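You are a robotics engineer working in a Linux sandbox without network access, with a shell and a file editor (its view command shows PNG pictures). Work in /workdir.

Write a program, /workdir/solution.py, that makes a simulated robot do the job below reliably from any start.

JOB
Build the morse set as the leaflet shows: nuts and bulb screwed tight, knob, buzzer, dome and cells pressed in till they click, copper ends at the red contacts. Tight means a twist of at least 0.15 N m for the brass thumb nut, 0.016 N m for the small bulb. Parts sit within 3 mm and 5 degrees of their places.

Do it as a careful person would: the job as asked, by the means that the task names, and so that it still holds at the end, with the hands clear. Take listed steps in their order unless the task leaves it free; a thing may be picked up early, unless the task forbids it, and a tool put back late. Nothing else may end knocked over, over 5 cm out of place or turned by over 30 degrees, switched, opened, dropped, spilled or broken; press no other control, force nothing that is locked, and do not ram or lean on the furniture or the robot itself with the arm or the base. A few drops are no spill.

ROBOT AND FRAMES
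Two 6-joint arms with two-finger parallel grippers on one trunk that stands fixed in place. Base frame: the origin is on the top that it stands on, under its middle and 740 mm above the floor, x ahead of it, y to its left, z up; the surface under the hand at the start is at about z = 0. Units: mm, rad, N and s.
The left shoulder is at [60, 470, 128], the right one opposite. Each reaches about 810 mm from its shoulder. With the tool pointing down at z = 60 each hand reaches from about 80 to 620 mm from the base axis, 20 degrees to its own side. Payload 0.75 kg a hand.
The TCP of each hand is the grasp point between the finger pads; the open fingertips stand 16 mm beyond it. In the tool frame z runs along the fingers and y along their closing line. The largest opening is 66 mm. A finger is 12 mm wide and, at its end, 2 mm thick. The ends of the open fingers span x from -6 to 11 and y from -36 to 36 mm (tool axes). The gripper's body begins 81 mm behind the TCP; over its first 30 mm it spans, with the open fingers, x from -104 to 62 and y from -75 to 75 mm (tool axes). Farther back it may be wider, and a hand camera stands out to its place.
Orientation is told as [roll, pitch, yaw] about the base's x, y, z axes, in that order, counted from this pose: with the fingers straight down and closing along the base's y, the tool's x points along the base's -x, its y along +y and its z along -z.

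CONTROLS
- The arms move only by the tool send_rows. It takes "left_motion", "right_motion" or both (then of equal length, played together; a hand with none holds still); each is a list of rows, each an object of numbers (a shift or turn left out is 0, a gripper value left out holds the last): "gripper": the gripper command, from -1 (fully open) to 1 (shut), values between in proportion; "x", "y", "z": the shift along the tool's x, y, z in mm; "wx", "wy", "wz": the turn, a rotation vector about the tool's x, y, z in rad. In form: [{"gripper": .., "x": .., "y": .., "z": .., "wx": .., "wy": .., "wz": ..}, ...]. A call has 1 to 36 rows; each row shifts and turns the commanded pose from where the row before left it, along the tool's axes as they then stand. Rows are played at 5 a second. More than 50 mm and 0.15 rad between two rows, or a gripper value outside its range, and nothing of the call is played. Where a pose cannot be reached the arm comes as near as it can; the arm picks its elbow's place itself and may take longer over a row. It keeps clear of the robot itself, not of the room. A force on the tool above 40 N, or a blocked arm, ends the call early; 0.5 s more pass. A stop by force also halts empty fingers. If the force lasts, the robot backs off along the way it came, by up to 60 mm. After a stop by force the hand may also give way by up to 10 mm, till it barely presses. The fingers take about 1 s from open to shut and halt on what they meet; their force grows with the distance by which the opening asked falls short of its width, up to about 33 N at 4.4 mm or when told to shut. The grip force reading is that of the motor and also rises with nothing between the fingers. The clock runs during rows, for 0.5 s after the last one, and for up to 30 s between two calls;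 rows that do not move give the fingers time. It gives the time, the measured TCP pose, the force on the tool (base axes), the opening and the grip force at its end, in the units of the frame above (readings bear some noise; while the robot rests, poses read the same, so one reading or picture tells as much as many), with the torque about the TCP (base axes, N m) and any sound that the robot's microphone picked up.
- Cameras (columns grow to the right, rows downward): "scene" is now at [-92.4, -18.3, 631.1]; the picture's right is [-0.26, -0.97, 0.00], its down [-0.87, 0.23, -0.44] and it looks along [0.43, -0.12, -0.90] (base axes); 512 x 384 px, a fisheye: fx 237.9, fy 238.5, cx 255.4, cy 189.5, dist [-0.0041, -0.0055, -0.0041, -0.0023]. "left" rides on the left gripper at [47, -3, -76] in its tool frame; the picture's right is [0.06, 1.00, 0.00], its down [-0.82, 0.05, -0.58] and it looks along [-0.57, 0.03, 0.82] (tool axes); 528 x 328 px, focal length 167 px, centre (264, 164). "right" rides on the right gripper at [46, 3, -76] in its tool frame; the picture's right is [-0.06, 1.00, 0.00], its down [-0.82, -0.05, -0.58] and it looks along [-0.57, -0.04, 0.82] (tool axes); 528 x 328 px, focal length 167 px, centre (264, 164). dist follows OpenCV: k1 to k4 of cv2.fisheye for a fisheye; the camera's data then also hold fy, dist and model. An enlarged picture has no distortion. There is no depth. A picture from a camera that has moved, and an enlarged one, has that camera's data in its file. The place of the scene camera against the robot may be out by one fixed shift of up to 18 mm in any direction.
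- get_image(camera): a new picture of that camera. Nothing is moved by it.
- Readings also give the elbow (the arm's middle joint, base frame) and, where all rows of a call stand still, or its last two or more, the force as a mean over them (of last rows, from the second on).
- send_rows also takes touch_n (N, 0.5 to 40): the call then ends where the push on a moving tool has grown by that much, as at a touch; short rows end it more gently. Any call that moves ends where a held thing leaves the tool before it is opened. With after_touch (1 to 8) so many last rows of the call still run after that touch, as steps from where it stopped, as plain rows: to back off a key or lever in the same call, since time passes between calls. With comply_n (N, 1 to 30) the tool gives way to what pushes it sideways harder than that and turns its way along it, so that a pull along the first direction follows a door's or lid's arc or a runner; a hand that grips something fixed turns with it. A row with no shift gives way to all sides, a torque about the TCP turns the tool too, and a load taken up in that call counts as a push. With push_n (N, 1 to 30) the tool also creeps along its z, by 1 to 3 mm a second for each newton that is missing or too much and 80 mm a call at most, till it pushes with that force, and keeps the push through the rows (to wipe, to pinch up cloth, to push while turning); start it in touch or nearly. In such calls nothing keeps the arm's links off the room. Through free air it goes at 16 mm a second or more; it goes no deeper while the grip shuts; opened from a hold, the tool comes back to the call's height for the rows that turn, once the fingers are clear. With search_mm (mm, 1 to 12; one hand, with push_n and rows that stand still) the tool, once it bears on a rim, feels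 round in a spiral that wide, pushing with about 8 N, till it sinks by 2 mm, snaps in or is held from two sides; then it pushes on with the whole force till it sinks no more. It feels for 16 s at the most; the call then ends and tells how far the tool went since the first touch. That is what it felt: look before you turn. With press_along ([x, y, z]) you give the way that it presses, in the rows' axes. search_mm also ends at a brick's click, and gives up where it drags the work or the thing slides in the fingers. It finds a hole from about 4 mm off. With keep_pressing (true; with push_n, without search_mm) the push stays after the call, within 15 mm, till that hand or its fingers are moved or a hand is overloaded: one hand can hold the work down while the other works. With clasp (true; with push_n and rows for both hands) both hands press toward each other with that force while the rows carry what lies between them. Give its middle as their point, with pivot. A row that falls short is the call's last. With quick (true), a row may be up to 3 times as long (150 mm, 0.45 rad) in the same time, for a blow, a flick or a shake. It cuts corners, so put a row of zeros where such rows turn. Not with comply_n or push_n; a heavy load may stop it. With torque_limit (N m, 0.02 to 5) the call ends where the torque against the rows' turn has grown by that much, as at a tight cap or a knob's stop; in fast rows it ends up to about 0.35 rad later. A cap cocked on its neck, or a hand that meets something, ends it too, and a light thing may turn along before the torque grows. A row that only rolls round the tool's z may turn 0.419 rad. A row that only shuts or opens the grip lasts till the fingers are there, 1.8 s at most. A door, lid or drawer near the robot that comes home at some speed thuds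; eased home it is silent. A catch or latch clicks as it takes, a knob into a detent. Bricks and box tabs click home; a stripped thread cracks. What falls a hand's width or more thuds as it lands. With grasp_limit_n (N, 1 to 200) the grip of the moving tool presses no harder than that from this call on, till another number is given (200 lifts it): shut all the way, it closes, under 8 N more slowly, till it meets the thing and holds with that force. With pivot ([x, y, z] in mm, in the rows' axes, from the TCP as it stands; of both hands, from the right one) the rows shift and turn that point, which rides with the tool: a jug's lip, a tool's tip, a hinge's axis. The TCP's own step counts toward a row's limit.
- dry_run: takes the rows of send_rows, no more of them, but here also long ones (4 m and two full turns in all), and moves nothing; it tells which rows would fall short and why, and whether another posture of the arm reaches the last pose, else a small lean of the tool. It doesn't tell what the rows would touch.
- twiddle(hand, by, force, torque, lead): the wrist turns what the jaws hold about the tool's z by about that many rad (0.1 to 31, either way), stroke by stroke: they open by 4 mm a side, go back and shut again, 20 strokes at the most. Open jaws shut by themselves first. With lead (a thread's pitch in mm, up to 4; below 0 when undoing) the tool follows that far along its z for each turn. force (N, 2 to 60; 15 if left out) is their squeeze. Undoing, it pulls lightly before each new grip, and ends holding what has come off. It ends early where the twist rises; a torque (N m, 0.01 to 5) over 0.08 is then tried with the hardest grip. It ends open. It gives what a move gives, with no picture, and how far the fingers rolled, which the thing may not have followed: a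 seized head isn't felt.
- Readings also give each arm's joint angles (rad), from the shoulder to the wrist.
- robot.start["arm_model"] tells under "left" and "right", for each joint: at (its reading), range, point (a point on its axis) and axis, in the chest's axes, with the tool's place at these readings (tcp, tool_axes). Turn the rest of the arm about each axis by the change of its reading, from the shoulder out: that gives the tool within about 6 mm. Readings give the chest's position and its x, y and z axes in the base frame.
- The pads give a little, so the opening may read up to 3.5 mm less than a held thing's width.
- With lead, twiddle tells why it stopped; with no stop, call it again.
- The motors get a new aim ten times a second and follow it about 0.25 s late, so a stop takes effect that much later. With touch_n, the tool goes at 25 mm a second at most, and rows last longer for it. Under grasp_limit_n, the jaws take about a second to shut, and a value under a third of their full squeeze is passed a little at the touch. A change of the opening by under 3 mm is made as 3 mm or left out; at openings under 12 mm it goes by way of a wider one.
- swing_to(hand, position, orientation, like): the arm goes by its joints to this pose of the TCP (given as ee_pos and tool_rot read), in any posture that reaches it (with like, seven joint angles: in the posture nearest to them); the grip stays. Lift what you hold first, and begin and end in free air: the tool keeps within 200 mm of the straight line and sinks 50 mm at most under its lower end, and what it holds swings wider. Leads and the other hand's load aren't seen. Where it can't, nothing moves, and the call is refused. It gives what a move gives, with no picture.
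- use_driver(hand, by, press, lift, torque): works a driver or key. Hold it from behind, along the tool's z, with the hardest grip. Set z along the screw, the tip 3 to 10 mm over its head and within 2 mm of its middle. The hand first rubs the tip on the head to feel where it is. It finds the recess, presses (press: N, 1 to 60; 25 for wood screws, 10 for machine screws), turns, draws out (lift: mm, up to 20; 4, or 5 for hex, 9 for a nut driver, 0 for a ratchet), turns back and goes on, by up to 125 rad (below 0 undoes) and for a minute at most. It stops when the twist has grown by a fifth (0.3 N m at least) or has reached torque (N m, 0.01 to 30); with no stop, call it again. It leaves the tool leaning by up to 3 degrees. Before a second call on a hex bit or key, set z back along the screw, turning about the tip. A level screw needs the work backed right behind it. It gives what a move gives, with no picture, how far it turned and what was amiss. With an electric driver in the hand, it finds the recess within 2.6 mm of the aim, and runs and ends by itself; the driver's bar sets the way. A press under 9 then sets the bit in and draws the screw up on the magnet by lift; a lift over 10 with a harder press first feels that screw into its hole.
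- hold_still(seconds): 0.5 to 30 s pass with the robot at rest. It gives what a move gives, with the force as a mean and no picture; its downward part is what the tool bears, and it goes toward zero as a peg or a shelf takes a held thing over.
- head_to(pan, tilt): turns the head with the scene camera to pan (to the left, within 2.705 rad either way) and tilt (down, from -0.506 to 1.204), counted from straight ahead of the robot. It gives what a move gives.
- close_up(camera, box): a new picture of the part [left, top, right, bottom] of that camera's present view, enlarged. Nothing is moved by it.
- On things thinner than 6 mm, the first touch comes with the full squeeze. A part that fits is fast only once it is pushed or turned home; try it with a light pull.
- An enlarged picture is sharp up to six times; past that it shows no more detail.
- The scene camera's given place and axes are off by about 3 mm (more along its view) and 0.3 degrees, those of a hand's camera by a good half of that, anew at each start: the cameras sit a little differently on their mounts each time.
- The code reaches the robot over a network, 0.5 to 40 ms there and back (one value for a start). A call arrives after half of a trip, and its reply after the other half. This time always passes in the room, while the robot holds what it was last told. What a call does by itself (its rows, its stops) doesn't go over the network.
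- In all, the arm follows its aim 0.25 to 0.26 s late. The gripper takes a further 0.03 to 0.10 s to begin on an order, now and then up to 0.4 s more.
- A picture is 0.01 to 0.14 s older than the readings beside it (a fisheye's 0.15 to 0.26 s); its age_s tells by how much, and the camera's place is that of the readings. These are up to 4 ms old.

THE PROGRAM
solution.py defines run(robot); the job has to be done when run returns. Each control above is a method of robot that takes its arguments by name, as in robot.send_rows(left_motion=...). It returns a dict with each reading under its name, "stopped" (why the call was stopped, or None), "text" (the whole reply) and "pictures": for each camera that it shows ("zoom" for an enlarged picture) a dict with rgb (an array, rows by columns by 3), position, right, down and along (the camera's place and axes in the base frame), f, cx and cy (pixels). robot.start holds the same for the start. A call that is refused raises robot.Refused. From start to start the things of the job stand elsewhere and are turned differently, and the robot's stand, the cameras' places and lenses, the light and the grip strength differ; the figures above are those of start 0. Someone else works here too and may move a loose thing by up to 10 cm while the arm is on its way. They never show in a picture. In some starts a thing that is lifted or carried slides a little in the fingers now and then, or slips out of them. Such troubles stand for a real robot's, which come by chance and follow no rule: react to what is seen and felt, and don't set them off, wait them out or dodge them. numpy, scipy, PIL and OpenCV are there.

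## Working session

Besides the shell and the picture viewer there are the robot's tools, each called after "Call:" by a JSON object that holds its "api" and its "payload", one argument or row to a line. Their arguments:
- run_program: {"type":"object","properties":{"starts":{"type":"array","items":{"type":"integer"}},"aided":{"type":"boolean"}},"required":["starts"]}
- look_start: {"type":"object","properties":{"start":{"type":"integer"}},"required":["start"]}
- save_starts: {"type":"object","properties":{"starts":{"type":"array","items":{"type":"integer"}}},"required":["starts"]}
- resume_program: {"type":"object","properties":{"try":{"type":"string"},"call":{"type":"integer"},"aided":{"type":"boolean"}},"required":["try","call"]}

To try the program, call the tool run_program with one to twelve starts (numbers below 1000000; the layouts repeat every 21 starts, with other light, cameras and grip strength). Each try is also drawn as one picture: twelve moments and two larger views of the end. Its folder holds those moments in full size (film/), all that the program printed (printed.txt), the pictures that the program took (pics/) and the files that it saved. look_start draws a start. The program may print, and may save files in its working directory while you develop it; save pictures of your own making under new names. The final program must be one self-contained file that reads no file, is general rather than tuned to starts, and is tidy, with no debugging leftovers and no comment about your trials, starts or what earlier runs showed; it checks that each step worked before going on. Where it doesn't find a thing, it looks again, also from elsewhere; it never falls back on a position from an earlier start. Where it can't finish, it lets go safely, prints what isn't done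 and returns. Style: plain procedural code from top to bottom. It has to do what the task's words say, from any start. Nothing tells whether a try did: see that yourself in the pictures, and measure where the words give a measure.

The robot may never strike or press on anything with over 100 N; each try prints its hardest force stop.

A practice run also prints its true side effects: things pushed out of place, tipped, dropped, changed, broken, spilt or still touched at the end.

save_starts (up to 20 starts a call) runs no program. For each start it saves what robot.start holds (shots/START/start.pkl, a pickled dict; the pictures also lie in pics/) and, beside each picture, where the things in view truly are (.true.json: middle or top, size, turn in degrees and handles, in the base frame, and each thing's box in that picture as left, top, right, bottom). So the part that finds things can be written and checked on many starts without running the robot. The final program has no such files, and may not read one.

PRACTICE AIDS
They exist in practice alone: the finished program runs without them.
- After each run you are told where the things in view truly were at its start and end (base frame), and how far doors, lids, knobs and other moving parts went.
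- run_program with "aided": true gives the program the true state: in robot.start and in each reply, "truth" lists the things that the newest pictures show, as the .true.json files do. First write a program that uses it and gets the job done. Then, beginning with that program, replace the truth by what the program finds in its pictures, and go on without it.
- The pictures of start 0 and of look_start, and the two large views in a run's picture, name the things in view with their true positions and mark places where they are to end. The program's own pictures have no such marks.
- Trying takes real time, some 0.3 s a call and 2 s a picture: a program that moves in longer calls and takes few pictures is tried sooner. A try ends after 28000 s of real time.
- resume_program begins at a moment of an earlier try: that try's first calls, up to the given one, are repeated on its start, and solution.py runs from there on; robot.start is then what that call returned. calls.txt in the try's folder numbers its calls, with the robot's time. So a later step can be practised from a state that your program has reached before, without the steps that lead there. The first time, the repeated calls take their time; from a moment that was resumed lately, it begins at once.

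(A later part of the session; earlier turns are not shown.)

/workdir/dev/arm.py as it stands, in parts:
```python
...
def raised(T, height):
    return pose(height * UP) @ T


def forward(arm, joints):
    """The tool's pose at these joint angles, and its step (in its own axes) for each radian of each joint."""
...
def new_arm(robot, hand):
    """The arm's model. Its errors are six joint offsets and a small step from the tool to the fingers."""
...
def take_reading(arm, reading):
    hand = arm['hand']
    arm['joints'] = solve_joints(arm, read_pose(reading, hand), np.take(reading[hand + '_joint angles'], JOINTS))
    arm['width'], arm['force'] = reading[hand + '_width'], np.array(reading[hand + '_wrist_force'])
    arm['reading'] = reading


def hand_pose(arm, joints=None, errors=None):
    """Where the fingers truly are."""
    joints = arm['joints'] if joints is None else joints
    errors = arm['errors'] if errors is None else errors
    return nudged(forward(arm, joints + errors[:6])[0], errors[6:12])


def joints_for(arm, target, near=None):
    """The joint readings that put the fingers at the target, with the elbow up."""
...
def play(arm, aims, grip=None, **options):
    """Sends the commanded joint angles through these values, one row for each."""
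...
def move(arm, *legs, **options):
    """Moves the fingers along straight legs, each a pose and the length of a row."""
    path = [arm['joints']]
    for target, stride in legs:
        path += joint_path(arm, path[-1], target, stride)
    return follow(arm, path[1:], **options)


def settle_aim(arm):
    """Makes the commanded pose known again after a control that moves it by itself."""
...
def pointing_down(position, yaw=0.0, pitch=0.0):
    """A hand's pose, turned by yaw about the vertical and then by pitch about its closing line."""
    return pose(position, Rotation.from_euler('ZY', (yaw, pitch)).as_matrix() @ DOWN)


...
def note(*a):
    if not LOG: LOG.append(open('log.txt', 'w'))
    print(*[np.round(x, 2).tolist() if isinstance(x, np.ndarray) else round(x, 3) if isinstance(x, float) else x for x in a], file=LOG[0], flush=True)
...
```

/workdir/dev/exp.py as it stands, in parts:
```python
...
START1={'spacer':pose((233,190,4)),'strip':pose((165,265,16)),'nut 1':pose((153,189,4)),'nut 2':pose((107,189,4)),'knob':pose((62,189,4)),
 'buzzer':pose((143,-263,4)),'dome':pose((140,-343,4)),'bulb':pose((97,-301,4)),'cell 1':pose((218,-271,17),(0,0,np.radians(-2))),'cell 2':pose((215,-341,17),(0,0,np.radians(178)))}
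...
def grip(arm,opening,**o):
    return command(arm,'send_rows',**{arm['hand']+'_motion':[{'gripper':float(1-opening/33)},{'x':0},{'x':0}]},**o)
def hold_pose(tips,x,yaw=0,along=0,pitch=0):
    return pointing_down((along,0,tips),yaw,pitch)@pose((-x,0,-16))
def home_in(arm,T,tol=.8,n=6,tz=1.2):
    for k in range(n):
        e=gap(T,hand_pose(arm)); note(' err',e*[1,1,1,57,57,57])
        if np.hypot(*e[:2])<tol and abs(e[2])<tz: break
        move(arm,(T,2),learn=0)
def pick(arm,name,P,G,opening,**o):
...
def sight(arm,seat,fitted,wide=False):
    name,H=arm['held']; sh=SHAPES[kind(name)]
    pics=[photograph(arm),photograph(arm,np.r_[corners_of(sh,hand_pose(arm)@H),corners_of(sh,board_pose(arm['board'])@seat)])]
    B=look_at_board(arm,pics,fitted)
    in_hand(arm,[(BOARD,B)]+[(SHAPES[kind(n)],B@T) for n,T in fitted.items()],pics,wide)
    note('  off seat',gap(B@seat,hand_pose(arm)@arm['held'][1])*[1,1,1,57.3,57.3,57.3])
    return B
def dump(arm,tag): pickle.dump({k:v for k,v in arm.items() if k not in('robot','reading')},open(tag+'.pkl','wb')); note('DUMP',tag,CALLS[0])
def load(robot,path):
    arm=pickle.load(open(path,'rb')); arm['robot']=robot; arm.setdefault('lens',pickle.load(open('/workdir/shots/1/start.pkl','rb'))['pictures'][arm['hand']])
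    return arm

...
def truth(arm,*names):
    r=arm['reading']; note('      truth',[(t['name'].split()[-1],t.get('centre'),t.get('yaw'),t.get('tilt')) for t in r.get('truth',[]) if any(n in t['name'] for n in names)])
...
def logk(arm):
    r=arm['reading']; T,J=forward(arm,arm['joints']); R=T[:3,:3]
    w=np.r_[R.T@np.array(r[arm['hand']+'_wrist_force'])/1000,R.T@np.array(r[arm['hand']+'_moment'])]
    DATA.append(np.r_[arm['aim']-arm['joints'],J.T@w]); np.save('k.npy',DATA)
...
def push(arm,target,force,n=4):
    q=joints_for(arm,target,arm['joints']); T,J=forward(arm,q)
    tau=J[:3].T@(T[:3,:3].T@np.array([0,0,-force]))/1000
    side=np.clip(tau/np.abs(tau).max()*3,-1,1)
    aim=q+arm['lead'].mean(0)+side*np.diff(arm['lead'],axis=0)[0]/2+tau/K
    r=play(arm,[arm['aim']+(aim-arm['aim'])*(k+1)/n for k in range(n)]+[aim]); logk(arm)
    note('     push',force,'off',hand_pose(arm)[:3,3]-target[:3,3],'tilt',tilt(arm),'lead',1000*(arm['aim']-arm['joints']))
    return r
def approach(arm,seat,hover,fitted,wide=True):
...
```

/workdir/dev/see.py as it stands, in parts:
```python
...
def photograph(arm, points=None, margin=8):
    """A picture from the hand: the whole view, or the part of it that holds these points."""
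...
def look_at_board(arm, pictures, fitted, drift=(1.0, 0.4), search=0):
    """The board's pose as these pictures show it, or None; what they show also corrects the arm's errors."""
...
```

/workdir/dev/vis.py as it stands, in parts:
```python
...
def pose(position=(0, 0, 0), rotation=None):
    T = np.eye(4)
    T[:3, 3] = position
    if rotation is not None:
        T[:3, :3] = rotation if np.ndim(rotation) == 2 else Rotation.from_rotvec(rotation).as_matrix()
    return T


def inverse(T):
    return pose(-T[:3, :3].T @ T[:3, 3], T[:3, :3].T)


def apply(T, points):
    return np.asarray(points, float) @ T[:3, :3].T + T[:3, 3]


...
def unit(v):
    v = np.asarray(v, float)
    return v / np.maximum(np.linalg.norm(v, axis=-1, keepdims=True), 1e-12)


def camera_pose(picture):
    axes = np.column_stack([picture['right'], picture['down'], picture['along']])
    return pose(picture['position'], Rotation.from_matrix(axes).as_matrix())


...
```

```bash
cd /workdir; cat runs/023_start1/log.txt | cut -c1-200 | grep -v "  snap\|errors" | awk '/send_rows 3  t.* w 2[12]/{getline; next} {print}' | sed -e 's/send_rows//; s/  */ /g'
```

```text
 #112 r 14 t 261.5 [219.12, -111.45, 69.36] w 22.2 F [0.7, 1.5, -5.9]
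board 0.883 [4.25, 1.26, -0.02, -0.02, -0.05, -0.57] sd [0.07, 0.1, 0.17, 0.15, 0.09, 0.07]
 #114 r 10 t 264.1 [224.24, -112.07, 57.14] w 22.2 F [0.1, 2.0, 4.9]
 err [-0.75, 1.2, -1.24, -0.41, -0.07, -0.16]
 #118 r 6 {'grasp_limit_n': 9} t 268.8 [222.23, -113.92, 54.62] w 12.5 F [0.3, 0.5, 1.6]
 M [0.01, -0.06, 0.1] grip 7.2 lead [-0.38, -12.82, -6.99, 1.95, -3.08, 10.5] q7 2.335
 truth [('board', [184.0, -23.0, 20.0], -91.0, 0), ('bulb', [223.0, -115.0, 37.0], 86.0, 0)]
 #120 r 6 {'grasp_limit_n': 12} t 272.4 [221.82, -114.41, 54.22] w 12.3 F [1.6, 3.5, 1.7]
 M [-0.35, 0.09, 0.08] grip 10.8 lead [-0.2, -13.24, -7.86, 0.5, -4.45, 14.34] q7 2.331
 truth [('board', [184.0, -23.0, 20.0], -91.0, 0), ('bulb', [223.0, -115.0, 37.0], 86.0, 0)]
 #122 r 6 {'grasp_limit_n': 12} t 276.7 [221.64, -113.34, 54.02] w 12.2 F [1.7, 6.4, 4.4]
 M [-0.35, 0.05, 0.08] grip 12.4 lead [-2.33, -12.83, -9.27, 2.02, 2.35, 15.28] q7 2.33
 truth [('board', [184.0, -23.0, 20.0], -91.0, 0), ('bulb', [223.0, -115.0, 37.0], 86.0, 0)]
 #124 r 6 {'grasp_limit_n': 16} t 281.1 [221.43, -113.93, 53.92] w 12.2 F [0.5, 3.7, 1.5]
 M [-0.32, 0.05, 0.09] grip 14.6 lead [-1.95, -13.22, -9.05, 1.32, -1.0, 16.07] q7 2.329
 truth [('board', [184.0, -23.0, 20.0], -91.0, 0), ('bulb', [223.0, -116.0, 37.0], 86.0, 0)]
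 #126 r 6 {'grasp_limit_n': 16} t 285.4 [221.33, -114.23, 54.02] w 12.1 F [-0.5, 1.2, 1.1]
 M [-0.03, 0.17, 0.08] grip 16.1 lead [-1.87, -12.24, -10.15, 1.3, -1.01, 14.15] q7 2.331
 truth [('board', [184.0, -23.0, 20.0], -91.0, 0), ('bulb', [222.0, -116.0, 37.0], 86.0, 0)]
 #128 r 6 {'grasp_limit_n': 22} t 289.1 [221.33, -114.23, 54.02] w 12.0 F [-0.4, -1.3, -0.1]
 M [-0.09, -0.01, 0.16] grip 19.5 lead [-1.9, -11.98, -10.54, 1.39, -0.43, 21.06] q7 2.324
 truth [('board', [184.0, -23.0, 20.0], -91.0, 0), ('bulb', [222.0, -116.0, 37.0], 86.0, 0)]
 #130 r 6 {'grasp_limit_n': 22} t 292.5 [221.02, -113.93, 54.32] w 12.0 F [0.6, 3.1, 1.7]
 M [-0.2, 0.01, 0.18] grip 19.8 lead [-2.91, -11.87, -9.56, 1.35, -1.46, 22.13] q7 2.323
 truth [('board', [184.0, -24.0, 20.0], -91.0, 0), ('bulb', [222.0, -116.0, 37.0], 86.0, 0)]
 #132 r 6 {'grasp_limit_n': 200} t 296.1 [221.12, -114.23, 54.32] w 11.7 F [-1.1, -2.9, 0.1]
 M [-0.1, 0.0, 0.21] grip 32.9 lead [-2.49, -12.7, -8.34, 1.49, -4.46, 25.57] q7 2.32
 truth [('board', [184.0, -23.0, 20.0], -91.0, 0), ('bulb', [222.0, -116.0, 37.0], 85.0, 0)]
 #134 r 6 {'grasp_limit_n': 200} t 299.7 [221.13, -114.03, 54.22] w 11.7 F [0.6, 2.8, 1.1]
 M [-0.12, 0.01, 0.21] grip 32.2 lead [-2.59, -11.77, -10.09, 1.41, -0.82, 25.39] q7 2.32
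 truth [('board', [184.0, -23.0, 20.0], -91.0, 0), ('bulb', [222.0, -116.0, 37.0], 85.0, 0)]
```

```bash
cd /workdir
cat > solution.py <<'EOF'
import sys; sys.path.insert(0,'/workdir/dev')
from exp import *
def release(a,w):
    T=hand_pose(a); play(a,[a['joints']+a['lead'].mean(0)]*2); grip(a,w); a['held']=None
    move(a,(raised(T,45),8))
def press(a,G,name):
    move(a,(G,2),learn=0); logk(a); truth(a,name,'board')
    for f in (5,10,15,20,25):
        r=push(a,G,f); truth(a,name,'board')
        if 'heard' in r['text'] or r['stopped']: break
def run(robot):
    a=load(robot,'/workdir/runs/022_start1/done.pkl'); CALLS[0]=135; a['lead']=LEAD.copy(); take_reading(a,robot.start); settle_aim(a)
    T=hand_pose(a); move(a,(raised(T,42),6))
    fitted={'buzzer':pose((*RING,18)),'bulb':pose((*SOCKET,21.8))}
    B=look_at_board(a,[photograph(a)],fitted,(4,1))
    pick(a,'dome',START1['dome'],hold_pose(18,2.5),46,grasp_limit_n=200)
    seat=pose((*SOCKET,21.8),(0,0,np.pi/2))
    G=approach(a,seat,34,fitted)
    move(a,(raised(G,12.5),2.5)); B=sight(a,seat,fitted); G=B@seat@inverse(a['held'][1]); home_in(a,raised(G,12.5),.6,4,2); dump(a,'hover')
    press(a,G,'dome'); sight(a,seat,fitted); release(a,42); fitted['dome']=seat; dump(a,'dome')
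    for name,h,yaw in (('cell 1',0,0),('cell 2',1,np.pi)):
        pick(a,name,START1[name],hold_pose(-3,2.5),40)
        seat=pose((*HOLDERS[h],34.13),(0,0,np.pi/2))
        G=approach(a,seat,21,fitted); dump(a,'hover'+name[-1])
        press(a,G,'cell'); sight(a,seat,fitted); release(a,36); fitted[name]=seat; dump(a,'cell'+name[-1])
EOF
```

```text
(no output)
```

Call:
{"api": "resume_program", "payload": {
  "try": "023_start1",
  "call": 135,
  "aided": true
}}

```text
start 1: the program crashed; ended at 1336 s after 210 calls; force stops 0; side effects: none; picture: runs/024_start1/film.png
truly, at the start (base frame, mm): morse board middle [183.0, -18.0, 20.0], turned -90.0 degrees; spacer block middle [233.0, 190.0, 10.0], turned 0.0 degrees; brass strip middle [165.0, 265.0, 21.0], turned 0.0 degrees; brass thumb nut middle [153.0, 189.0, 11.0], turned 90.0 degrees; brass thumb nut middle [107.0, 189.0, 11.0], turned 90.0 degrees; round cell middle [218.0, -271.0, 17.0], turned -92.0 degrees; round cell middle [215.0, -341.0, 17.0], turned 88.0 degrees; key knob middle [62.0, 189.0, 15.0], turned 90.0 degrees; buzzer middle [143.0, -263.0, 14.0], turned 88.0 degrees; lamp dome middle [140.0, -343.0, 23.0], turned 88.0 degrees; orange t-shirt middle [289.0, 547.0, 31.0], its own corners (two of the hem, then the upper outer ends) [[321.0, 558.0, 9.0], [295.0, 565.0, 1.0], [231.0, 633.0, 1.0], [316.0, 447.0, 2.0]], the middle of its top edge [245.0, 530.0, 2.0], 21% lying open; buzzer parts tray middle [167.0, -304.0, 7.0], turned -92.0 degrees; magnifying glass middle [630.0, 560.0, 9.0], turned -65.0 degrees; tape measure middle [650.0, -530.0, 33.0], turned -70.0 degrees; key parts tray middle [165.0, 225.0, 10.0], turned -90.0 degrees; morse set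 leaflet middle [415.0, -15.0, 133.0], turned -89.0 degrees
truly, at the end (base frame, mm): morse board middle [184.0, -23.0, 20.0], turned -91.0 degrees; spacer block middle [233.0, 190.0, 10.0], turned 0.0 degrees; brass strip middle [165.0, 265.0, 21.0], turned 0.0 degrees; brass thumb nut middle [153.0, 189.0, 11.0], turned 90.0 degrees; brass thumb nut middle [107.0, 189.0, 11.0], turned 90.0 degrees; round cell middle [218.0, -271.0, 17.0], turned -92.0 degrees; round cell middle [215.0, -341.0, 17.0], turned 88.0 degrees; key knob middle [62.0, 189.0, 15.0], turned 90.0 degrees; buzzer middle [223.0, -52.0, 28.0], turned 89.0 degrees; lamp dome middle [140.0, -343.0, 23.0], turned 88.0 degrees; key parts tray middle [165.0, 225.0, 10.0], turned -90.0 degrees; morse set leaflet middle [415.0, -15.0, 133.0], turned -89.0 degrees; orange t-shirt middle [289.0, 547.0, 31.0], its own corners (two of the hem, then the upper outer ends) [[321.0, 558.0, 9.0], [295.0, 565.0, 1.0], [231.0, 633.0, 1.0], [316.0, 447.0, 2.0]], the middle of its top edge [245.0, 530.0, 2.0], 21% lying open; buzzer parts tray middle [167.0, -304.0, 7.0], turned -92.0 degrees
Traceback (most recent call last):
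  File "solution.py", line 24, in run
    G=approach(a,seat,21,fitted); dump(a,'hover'+name[-1])
  File "/workdir/dev/exp.py", line 89, in approach
    B=sight(arm,seat,fitted,wide)
  File "/workdir/dev/exp.py", line 47, in sight
    in_hand(arm,[(BOARD,B)]+[(SHAPES[kind(n)],B@T) for n,T in fitted.items()],pics,wide)
                                              ~^~
ValueError: matmul: Input operand 0 does not have enough dimensions (has 0, gufunc core with signature (n?,k),(k,m?)->(n?,m?) requires 1)
```

```bash
cd /workdir; cat runs/024_start1/log.txt | grep -v "  snap\|errors" | sed -e 's/send_rows//; s/  */ /g; s/ sd \[.*//; s/ lead \[.*//' | cut -c1-170 | grep -v "^ #[0-9]* r [0-9]* t [^a-z]*w [^a-z]*$\|^board"
```

```text
 #136 r swing_to 0 t 301.7 [221.51, -113.86, 54.23] w 21.7 F [0.5, 1.0, -3.1]
dome 0.953 [0.18, 2.08, 0.89, 0.01, 0.36, -1.03]
 #141 r 14 t 313.6 [143.49, -341.67, 88.19] w 45.5 F [-0.6, 1.2, 4.7] right hand out of reach, approached as far as the arm can: row 8 (row 8: the arm would meet the robo
dome 0.924 [-0.11, 0.27, 0.33, -0.05, 0.17, -0.2]
 err [1.1, -2.76, -35.85, -0.84, -0.65, -0.86]
 err [1.89, -5.29, -39.85, -0.44, -0.36, -0.49]
 err [3.12, -5.01, -42.27, -0.73, -0.34, -0.4]
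 err [0.22, -4.25, -42.23, -0.57, -0.69, -0.62]
 err [2.13, -4.89, -42.05, -0.56, -0.46, -0.51]
 err [2.42, -4.9, -41.96, -0.73, -0.51, -0.4]
 #150 r 3 {'grasp_limit_n': 200} t 358.9 [139.23, -345.68, 79.67] w 0.0 F [-0.9, 0.0, 4.0]
dome 0.022 [0.1, -0.04, 0.01, -0.02, -0.04, -0.0]
 held [0.18, -0.04, 75.5] [0.74, 0.53, 0.29]
dome 0.015 [0.17, 0.07, 0.01, 0.04, -0.06, 0.0]
 held [0.01, 0.03, 75.49] [0.7, 0.46, 0.29]
dome 0.015 [-0.85, 0.03, -0.08, 0.01, 0.66, 0.01]
 held [0.86, 0.06, 75.57] [0.69, 1.12, 0.28]
 off seat [-1.97, -1.67, 79.24, 0.13, 0.02, 0.43]
dome 0.02 [-0.19, -0.03, -0.01, -0.01, 0.08, 0.0]
 held [1.05, 0.03, 75.57] [0.69, 1.2, 0.29]
 off seat [-1.26, -4.41, 74.46, 0.11, -0.34, 0.21]
 err [0.88, -4.07, -40.54, -0.11, -0.34, -0.21]
 err [1.76, -2.94, -40.69, -0.01, -0.61, 0.11]
 err [0.55, -3.33, -39.99, -0.14, -0.5, 0.05]
 err [0.55, -2.73, -40.66, -0.05, -0.73, -0.46]
 err [0.65, -2.53, -40.37, -0.12, -0.61, 0.34]
 err [0.02, -3.6, -41.37, 0.06, -0.51, -0.46]
dome 0.045 [-0.01, 0.03, 0.0, 0.01, 0.0, 0.0]
 held [1.06, 0.06, 75.57] [0.68, 1.2, 0.28]
 off seat [-0.87, -4.75, 53.36, -0.09, -0.72, 0.39]
 err [0.97, -4.15, -40.93, 0.08, -0.71, -0.4]
 err [0.96, -3.2, -41.01, -0.23, -0.77, -0.09]
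 err [1.36, -3.4, -41.03, -0.4, -0.77, -0.09]
 err [1.26, -4.3, -40.64, -0.24, -0.66, -0.2]
DUMP hover 172
 truth [('board', [184.0, -23.0, 20.0], -91.0, 0), ('dome', [140.0, -343.0, 23.0], 88.0, 0)]
 push 5 off [-2.38, -7.56, 35.94] tilt [0.18, -1.58, -0.31]
 truth [('board', [184.0, -23.0, 20.0], -91.0, 0), ('dome', [140.0, -343.0, 23.0], 88.0, 0)]
 push 10 off [-3.59, -10.07, 31.14] tilt [-0.57, -1.2, -0.21]
 truth [('board', [184.0, -23.0, 20.0], -91.0, 0), ('dome', [140.0, -343.0, 23.0], 88.0, 0)]
 push 15 off [-4.1, -11.87, 28.03] tilt [-1.14, -0.97, -0.23]
 truth [('board', [184.0, -23.0, 20.0], -91.0, 0), ('dome', [140.0, -343.0, 23.0], 88.0, 0)]
 push 20 off [-5.62, -12.87, 23.94] tilt [-1.89, -0.41, -0.24]
 truth [('board', [184.0, -23.0, 20.0], -91.0, 0), ('dome', [140.0, -343.0, 23.0], 88.0, 0)]
 push 25 off [-6.12, -14.18, 20.63] tilt [-2.41, -0.19, -0.26]
 truth [('board', [184.0, -23.0, 20.0], -91.0, 0), ('dome', [140.0, -343.0, 23.0], 88.0, 0)]
dome 0.123 [-0.06, -0.15, 0.0, -0.08, 0.03, -0.0]
 held [1.12, -0.09, 75.56] [0.76, 1.23, 0.29]
 off seat [-7.01, -18.37, 20.88, -3.15, 1.07, -0.12]
DUMP dome 183
cell 1 0.805 [0.21, 3.07, 0.32, -0.0, 0.01, 0.06]
cell 1 0.93 [-0.4, -0.13, 0.88, -0.02, 0.09, 0.57]
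 err [2.76, -3.74, -43.18, -0.73, -0.47, -0.13]
 err [2.46, -4.43, -43.66, -0.61, -0.64, -0.14]
 err [2.93, -4.75, -42.28, -0.72, -0.53, 0.16]
 err [2.61, -4.43, -42.29, -0.89, -0.48, 0.27]
 err [1.83, -5.64, -42.64, -0.5, -0.93, -0.13]
 err [2.75, -3.14, -41.89, -0.83, -0.36, 0.16]
cell 1 0.072 [-0.22, 0.01, -0.01, 0.01, 0.08, 0.01]
 held [1.46, 0.01, 53.7] [0.43, 0.85, -0.06]
cell 1 0.007 [0.08, -0.01, 0.01, -0.01, -0.03, -0.0]
 held [1.38, 0.0, 53.69] [0.44, 0.83, -0.06]
 #199 r 36 t 516.6 [216.57, 67.02, 168.6] w 0.0 F [-3.2, -10.9, -1.9] right hand out of reach, approached as far as the arm can: row 29 (row 29: the arm is stretched; sho
cell 1 0.389 [-0.66, -1.08, 6.74, -0.67, 1.89, 0.21]
 held [1.94, -1.02, 46.93] [1.11, 2.72, -0.24]
 off seat [-0.66, -3.47, 77.88, -1.27, 0.65, 0.71]
 #203 r 36 t 518.9 [216.64, 65.54, 175.25] w 0.0 F [-1.8, -9.5, -1.7] right hand out of reach, approached as far as the arm can: row 1 (row 1: the arm is stretched; short
cell 1 0.222 [0.77, 0.19, 0.05, 0.1, -0.27, 0.01]
 held [1.17, -0.84, 46.92] [1.0, 2.45, -0.26]
 off seat [-0.13, -4.78, 69.88, -1.35, 0.21, 0.55]
 err [-2.16, -2.82, -48.88, 1.32, 0.21, -0.6]
 #207 r 34 t 522.1 [215.77, 63.74, 180.64] w 0.0 F [-2.8, -11.5, -2.5] right hand out of reach, approached as far as the arm can: row 1 (row 1: the arm is stretched; shor
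 err [-2.41, -5.51, -78.64, 0.03, -0.16, -0.51]
 #208 r 36 t 522.9 [214.98, 62.15, 185.16] w 0.0 F [-0.8, -8.9, -1.1] right hand out of reach, approached as far as the arm can: row 1 (row 1: the arm is stretched; short
 err [0.92, -8.12, -24.91, 3.74, 0.88, -0.2]
 #210 r 28 t 526.7 [212.79, 56.21, 172.63] w 0.0 F [-3.6, -14.1, -2.7] right hand out of reach, approached as far as the arm can: row 2 (row 2: the arm is stretched; shor
 err [0.79, -13.22, -70.89, 3.08, 0.8, -0.24]
 #211 r 36 t 527.5 [212.57, 55.71, 172.34] w 0.0 F [-0.6, -3.4, -2.0] right hand out of reach, approached as far as the arm can: row 1 (row 1: the arm is stretched; short
 err [-0.51, -11.83, -37.25, 3.89, 1.09, -0.44]
 #213 r 33 t 532.1 [213.98, 52.98, 166.21] w 0.0 F [-3.0, -7.9, -0.9] right hand out of reach, approached as far as the arm can: row 2 (row 2: the arm is stretched; short
 err [-0.18, -16.55, -64.49, 4.8, 1.33, -0.97]
 #214 r 36 t 532.9 [213.99, 52.36, 163.31] w 0.0 F [0.7, 5.4, -0.2] right hand out of reach, approached as far as the arm can: row 1 (row 1: the arm is stretched; short b
DUMP hover1 215
 #216 r 36 t 538.4 [213.11, 49.56, 163.01] w 0.0 F [-1.1, -6.5, 0.0] right hand out of reach, approached as far as the arm can: row 1 (row 1: the arm is stretched; short 
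 truth [('board', [184.0, -23.0, 20.0], -91.0, 0), ('cell', [218.0, -271.0, 17.0], -92.0, 0), ('cell', [215.0, -341.0, 17.0], 88.0, 0)]
 push 5 off [-3.91, -32.15, 33.95] tilt [-9.88, 0.5, -0.3]
 truth [('board', [184.0, -23.0, 20.0], -91.0, 0), ('cell', [218.0, -271.0, 17.0], -92.0, 0), ('cell', [215.0, -341.0, 17.0], 88.0, 0)]
 push 10 off [-4.3, -33.55, 33.56] tilt [-10.28, 0.73, -0.47]
 truth [('board', [184.0, -23.0, 20.0], -91.0, 0), ('cell', [218.0, -271.0, 17.0], -92.0, 0), ('cell', [215.0, -341.0, 17.0], 88.0, 0)]
 push 15 off [-5.45, -36.88, 23.35] tilt [-11.48, 1.07, -0.48]
 truth [('board', [184.0, -23.0, 20.0], -91.0, 0), ('cell', [218.0, -271.0, 17.0], -92.0, 0), ('cell', [215.0, -341.0, 17.0], 88.0, 0)]
 push 20 off [-6.79, -40.2, 14.96] tilt [-12.51, 1.52, -0.42]
 truth [('board', [184.0, -23.0, 20.0], -91.0, 0), ('cell', [218.0, -271.0, 17.0], -92.0, 0), ('cell', [215.0, -341.0, 17.0], 88.0, 0)]
 push 25 off [-7.92, -44.41, 10.48] tilt [-13.32, 1.87, -0.69]
 truth [('board', [184.0, -23.0, 20.0], -91.0, 0), ('cell', [218.0, -271.0, 17.0], -92.0, 0), ('cell', [215.0, -341.0, 17.0], 88.0, 0)]
cell 1 0.0 [-0.0, 0.02, -0.0, 0.01, -0.0, 0.0]
 held [1.17, -0.82, 46.93] [0.99, 2.45, -0.26]
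 off seat [-10.72, -56.22, 12.1, -14.2, 4.35, 0.08]
 #225 r 3 t 548.3 [208.45, 2.34, 157.13] w 0.0 F [-6.8, -20.0, -5.2] right hand out of reach, approached as far as the arm can: row 2 (row 2: joint 5 at its end (1 is at 
 #227 r 15 t 551.0 [208.52, 1.94, 155.83] w 36.0 F [3.5, 14.3, 3.6] right hand out of reach, approached as far as the arm can: row 1 (row 1: joint 5 at its end (1 is at t
DUMP cell1 227
 #228 r 36 t 551.8 [207.53, -0.78, 153.82] w 66.0 F [7.4, 19.4, 2.4] right hand out of reach, approached as far as the arm can: row 1 (row 1: joint 5 at its end (1 is at 
 #229 r 10 t 552.8 [200.79, 1.18, 157.44] w 66.0 F [-4.7, -16.7, -3.2] right hand out of reach, approached as far as the arm can: row 2 (row 2: joint 5 at its end (1 is a
cell 2 0.724 [1.11, -4.72, 0.24, 0.0, -0.13, -0.31]
 #231 r 36 t 556.8 [235.88, -216.41, 290.69] w 40.0 F [7.2, 9.0, 6.3] right hand out of reach, approached as far as the arm can: row 17 (row 17: joint 6 at its end (1 is 
cell 2 0.803 [0.13, -0.15, 0.08, 0.0, -0.07, 0.08]
 err [-137.14, -311.53, -72.25, -13.68, 25.73, 147.69]
 err [-142.64, -311.12, -72.14, -14.76, 24.93, 146.91]
 err [-144.94, -307.91, -72.75, -14.67, 24.95, 146.35]
 err [-144.93, -304.91, -72.34, -14.85, 25.42, 145.45]
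 err [-146.67, -303.21, -72.02, -14.8, 25.78, 144.49]
 err [-148.51, -298.11, -70.91, -14.53, 25.66, 143.02]
cell 2 0.0 [0.0, 0.0, 0.0, 0.0, 0.0, 0.0]
 held [6.82, 0.0, 177.1] [22.01, 4.55, -144.01]
cell 2 0.0 [0.0, 0.0, 0.0, 0.0, 0.0, 0.0]
 held [6.82, -0.0, 177.1] [22.01, 4.55, -144.01]
 #341 r 36 t 1330.3 [369.69, -168.24, 313.17] w 0.0 F [-15.0, -13.1, -12.9] right hand out of reach, approached as far as the arm can: row 27 (row 27: joint 5 at its end 
 #342 r 36 t 1334.8 [307.48, -178.42, 309.02] w 0.0 F [9.4, 13.0, 9.1] right hand out of reach, approached as far as the arm can: row 20 (row 20: joint 5 at its end (1 is
 #343 r 16 t 1335.7 [304.65, -176.75, 307.3] w 0.0 F [7.9, 12.3, 9.4] right hand out of reach, approached as far as the arm can: row 2 (row 2: joint 5 at its end (1 is at
```

```bash
cd /workdir; grep "#141\|#199" runs/024_start1/log.txt; cat > solution.py <<'EOF'
import sys; sys.path.insert(0,'/workdir/dev')
from exp import *
def ask(a,*targets):
    rows=[]; T=a['sent']
    for t in targets:
        t=forward(a,joints_for(a,t))[0]
        rows.append(dict(zip(('x','y','z','wx','wy','wz'),gap(T,t).round(3).tolist()))); T=t
    r=a['robot'].dry_run(**{a['hand']+'_motion':rows})
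    return r
def run(robot):
    for hand,pts in (('right',[(140,-343,38),(97,-301,38),(215,-341,30),(150,-300,38),(120,-380,38),(215,-380,30),(90,-340,38)]),('left',[(62,189,32),(165,280,25),(107,189,25),(100,300,25),(150,350,25)])):
        a=new_arm(robot,hand); s=1 if hand=='left' else -1
        move(a,(pointing_down((250,s*280,200)),30))
        for p in pts:
            out=''
            for yaw in range(-180,180,30):
                T=pointing_down(p,np.radians(yaw))
                q=joints_for(a,T)
                mid=[hand_pose(a,a['joints']+(joints_for(a,raised(T,70))-a['joints'])*k/3) for k in (1,2,3)]
                r=ask(a,*mid,T); ok='every row' in r['text']
                out+=' %d:%s'%(yaw,'ok' if ok else 'R' if 'meet' in r['text'] else 'J')
                if not ok and p[0]==140: note(yaw,q,r['text'][:500], list(r))
            note(hand,p,out)
EOF
```

```text
   #141 r send_rows 14  t 313.6 [143.49, -341.67, 88.19] w 45.5 F [-0.6, 1.2, 4.7] right hand out of reach, approached as far as the arm can: row 8 (row 8: the arm would meet the robot's body; short by 5.0 mm and 0.0 rad)
   #199 r send_rows 36  t 516.6 [216.57, 67.02, 168.6] w 0.0 F [-3.2, -10.9, -1.9] right hand out of reach, approached as far as the arm can: row 29 (row 29: the arm is stretched; short by 9.0 mm and 0.017 rad)
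```

Call:
{"api": "run_program", "payload": {
  "starts": [1]
}}

```text
start 1: the program ran to its end; ended at 11 s after 148 calls; force stops 0; side effects: none; picture: runs/025_start1/film.png
truly, at the start (base frame, mm): morse board middle [183.0, -18.0, 20.0], turned -90.0 degrees; spacer block middle [233.0, 190.0, 10.0], turned 0.0 degrees; brass strip middle [165.0, 265.0, 21.0], turned 0.0 degrees; brass thumb nut middle [153.0, 189.0, 11.0], turned 90.0 degrees; brass thumb nut middle [107.0, 189.0, 11.0], turned 90.0 degrees; round cell middle [218.0, -271.0, 17.0], turned -92.0 degrees; round cell middle [215.0, -341.0, 17.0], turned 88.0 degrees; key knob middle [62.0, 189.0, 15.0], turned 90.0 degrees; buzzer middle [143.0, -263.0, 14.0], turned 88.0 degrees; lamp dome middle [140.0, -343.0, 23.0], turned 88.0 degrees; orange t-shirt middle [289.0, 547.0, 31.0], its own corners (two of the hem, then the upper outer ends) [[321.0, 558.0, 9.0], [295.0, 565.0, 1.0], [231.0, 633.0, 1.0], [316.0, 447.0, 2.0]], the middle of its top edge [245.0, 530.0, 2.0], 21% lying open; buzzer parts tray middle [167.0, -304.0, 7.0], turned -92.0 degrees; magnifying glass middle [630.0, 560.0, 9.0], turned -65.0 degrees; tape measure middle [650.0, -530.0, 33.0], turned -70.0 degrees; key parts tray middle [165.0, 225.0, 10.0], turned -90.0 degrees; morse set leaflet middle [415.0, -15.0, 133.0], turned -89.0 degrees
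truly, at the end (base frame, mm): morse board middle [183.0, -18.0, 20.0], turned -90.0 degrees; spacer block middle [233.0, 190.0, 10.0], turned 0.0 degrees; brass strip middle [165.0, 265.0, 21.0], turned 0.0 degrees; brass thumb nut middle [153.0, 189.0, 11.0], turned 90.0 degrees; brass thumb nut middle [107.0, 189.0, 11.0], turned 90.0 degrees; round cell middle [218.0, -271.0, 17.0], turned -92.0 degrees; round cell middle [215.0, -341.0, 17.0], turned 88.0 degrees; key knob middle [62.0, 189.0, 15.0], turned 90.0 degrees; buzzer middle [143.0, -263.0, 14.0], turned 88.0 degrees; lamp dome middle [140.0, -343.0, 23.0], turned 88.0 degrees; buzzer parts tray middle [167.0, -304.0, 7.0], turned -92.0 degrees; key parts tray middle [165.0, 225.0, 10.0], turned -90.0 degrees; orange t-shirt middle [289.0, 547.0, 31.0], its own corners (two of the hem, then the upper outer ends) [[321.0, 558.0, 9.0], [295.0, 565.0, 1.0], [231.0, 633.0, 1.0], [316.0, 447.0, 2.0]], the middle of its top edge [245.0, 530.0, 2.0], 21% lying open; morse set leaflet middle [415.0, -15.0, 133.0], turned -89.0 degrees
```

```bash
cd /workdir; cat runs/025_start1/log.txt | cut -c1-620
```

```text
   #1 r swing_to 0  t 0.7 [370.6, -409.0, 290.3] w 66.0 F [4.0, 0.8, 0.3]
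   #2 r send_rows 15  t 4.3 [249.4, -279.0, 202.1] w 66.0 F [-0.2, -0.6, 4.2]
-180 [1.01, -0.49, 2.71, -0.0, 0.91, -2.13] right hand would fall short: row 4 (row 4: the arm would meet the robot's body; short by 51.0 mm and 0.0 rad; no clear posture reaches the last pose from here; it does with the tool turned by [-0.524, 0.0, 0.0] rad about the base axes) ['stopped', 'text', 'right hand would fall short', 'pictures']
-150 [1.01, -0.49, 2.71, -0.0, 0.91, -2.66] right hand would fall short: row 4 (row 4: the arm would meet the robot's body; short by 24.0 mm and 0.0 rad; no clear posture reaches the last pose from here; it does with the tool turned by [-0.244, 0.07, 0.0] rad about the base axes) ['stopped', 'text', 'right hand would fall short', 'pictures']
-120 [1.01, -0.49, 2.71, -0.0, 0.91, 3.1] right hand would fall short: row 4 (row 4: joint 6 at its end (1 is at the shoulder); short by 57.0 mm and 0.017 rad; no clear posture reaches the last pose from here; it does with the tool turned by [0.122, 0.227, 0.0] rad about the base axes) ['stopped', 'text', 'right hand would fall short', 'pictures']
-60 [1.01, -0.49, 2.71, 0.0, 0.91, 2.05] right hand would fall short: row 4 (row 4: the arm would meet the robot's body; short by 42.0 mm and 0.0 rad; no clear posture reaches the last pose from here; it does with the tool turned by [-0.262, 0.454, 0.0] rad about the base axes) ['stopped', 'text', 'right hand would fall short', 'pictures']
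-30 [1.01, -0.49, 2.71, 0.0, 0.91, 1.53] right hand would fall short: row 4 (row 4: the arm would meet the robot's body; short by 60.0 mm and 0.0 rad; no clear posture reaches the last pose from here) ['stopped', 'text', 'right hand would fall short', 'pictures']
0 [1.01, -0.49, 2.71, 0.0, 0.91, 1.01] right hand would fall short: row 4 (row 4: the arm would meet the robot's body; short by 63.0 mm and 0.0 rad; no clear posture reaches the last pose from here) ['stopped', 'text', 'right hand would fall short', 'pictures']
30 [1.01, -0.49, 2.71, 0.0, 0.91, 0.48] right hand would fall short: row 4 (row 4: the arm would meet the robot's body; short by 24.0 mm and 0.0 rad; no clear posture reaches the last pose from here; it does with the tool turned by [-0.227, -0.122, 0.0] rad about the base axes) ['stopped', 'text', 'right hand would fall short', 'pictures']
120 [1.01, -0.49, 2.71, -0.0, 0.91, -1.09] right hand would fall short: row 4 (row 4: the arm would meet the robot's body; short by 43.0 mm and 0.0 rad; no clear posture reaches the last pose from here; it does with the tool turned by [-0.506, 0.14, 0.0] rad about the base axes) ['stopped', 'text', 'right hand would fall short', 'pictures']
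150 [1.01, -0.49, 2.71, -0.0, 0.91, -1.61] right hand would fall short: row 4 (row 4: the arm would meet the robot's body; short by 57.0 mm and 0.0 rad; no clear posture reaches the last pose from here) ['stopped', 'text', 'right hand would fall short', 'pictures']
right (140, -343, 38)  -180:R -150:R -120:J -90:ok -60:R -30:R 0:R 30:R 60:ok 90:ok 120:R 150:R
right (97, -301, 38)  -180:ok -150:ok -120:ok -90:ok -60:ok -30:ok 0:ok 30:ok 60:ok 90:ok 120:ok 150:ok
right (215, -341, 30)  -180:ok -150:ok -120:ok -90:ok -60:ok -30:ok 0:ok 30:ok 60:ok 90:ok 120:ok 150:ok
right (150, -300, 38)  -180:ok -150:ok -120:J -90:ok -60:ok -30:ok 0:ok 30:ok 60:ok 90:ok 120:ok 150:ok
right (120, -380, 38)  -180:R -150:R -120:R -90:R -60:R -30:R 0:R 30:R 60:R 90:R 120:R 150:R
right (215, -380, 30)  -180:ok -150:J -120:ok -90:R -60:ok -30:R 0:ok 30:ok 60:ok 90:R 120:ok 150:R
right (90, -340, 38)  -180:R -150:R -120:R -90:R -60:R -30:R 0:R 30:R 60:R 90:R 120:R 150:R
   #3 l swing_to 0  t 6.5 [395.3, 469.6, 284.1] w 66.0 F [-3.7, -0.9, -7.3]
   #4 l send_rows 17  t 10.4 [250.6, 279.8, 201.7] w 66.0 F [0.8, -0.3, 4.4]
left (62, 189, 32)  -180:ok -150:ok -120:ok -90:ok -60:ok -30:ok 0:ok 30:ok 60:ok 90:J 120:ok 150:ok
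left (165, 280, 25)  -180:ok -150:ok -120:ok -90:ok -60:ok -30:ok 0:ok 30:ok 60:ok 90:ok 120:J 150:ok
left (107, 189, 25)  -180:ok -150:ok -120:ok -90:ok -60:ok -30:ok 0:ok 30:ok 60:ok 90:ok 120:ok 150:ok
left (100, 300, 25)  -180:ok -150:ok -120:ok -90:ok -60:ok -30:ok 0:ok 30:ok 60:ok 90:ok 120:ok 150:ok
left (150, 350, 25)  -180:R -150:R -120:R -90:R -60:ok -30:R 0:R 30:R 60:R 90:R 120:ok 150:R
```

```bash
cd /workdir
cat > solution.py <<'EOF'
import sys; sys.path.insert(0,'/workdir/dev')
from exp import *
def run(robot):
    arms={h:new_arm(robot,h) for h in HANDS}
    for h,s in zip(HANDS,(1,-1)): move(arms[h],(pointing_down((290,s*480,230)),40))
    r=robot.head_to(pan=0,tilt=1.2)
    sc=robot.get_image(camera='scene'); out={'truth':sc['truth'],'scene':sc['pictures']['scene'],'zooms':[]}
    p=out['scene']; C=inverse(camera_pose(p))
    for y in (260,0,-290):
        d=apply(C,(170,y,10)); th=np.arctan2(np.hypot(*d[:2]),d[2]); c=p['f']*th*unit(d[:2])+(p['cx'],p['cy'])
        out['zooms'].append(robot.close_up(camera='scene',box=np.r_[c-70,c+70].round().astype(int).tolist())['pictures']['zoom'])
    pickle.dump(out,open('scene.pkl','wb'))
EOF
```

```text
(no output)
```

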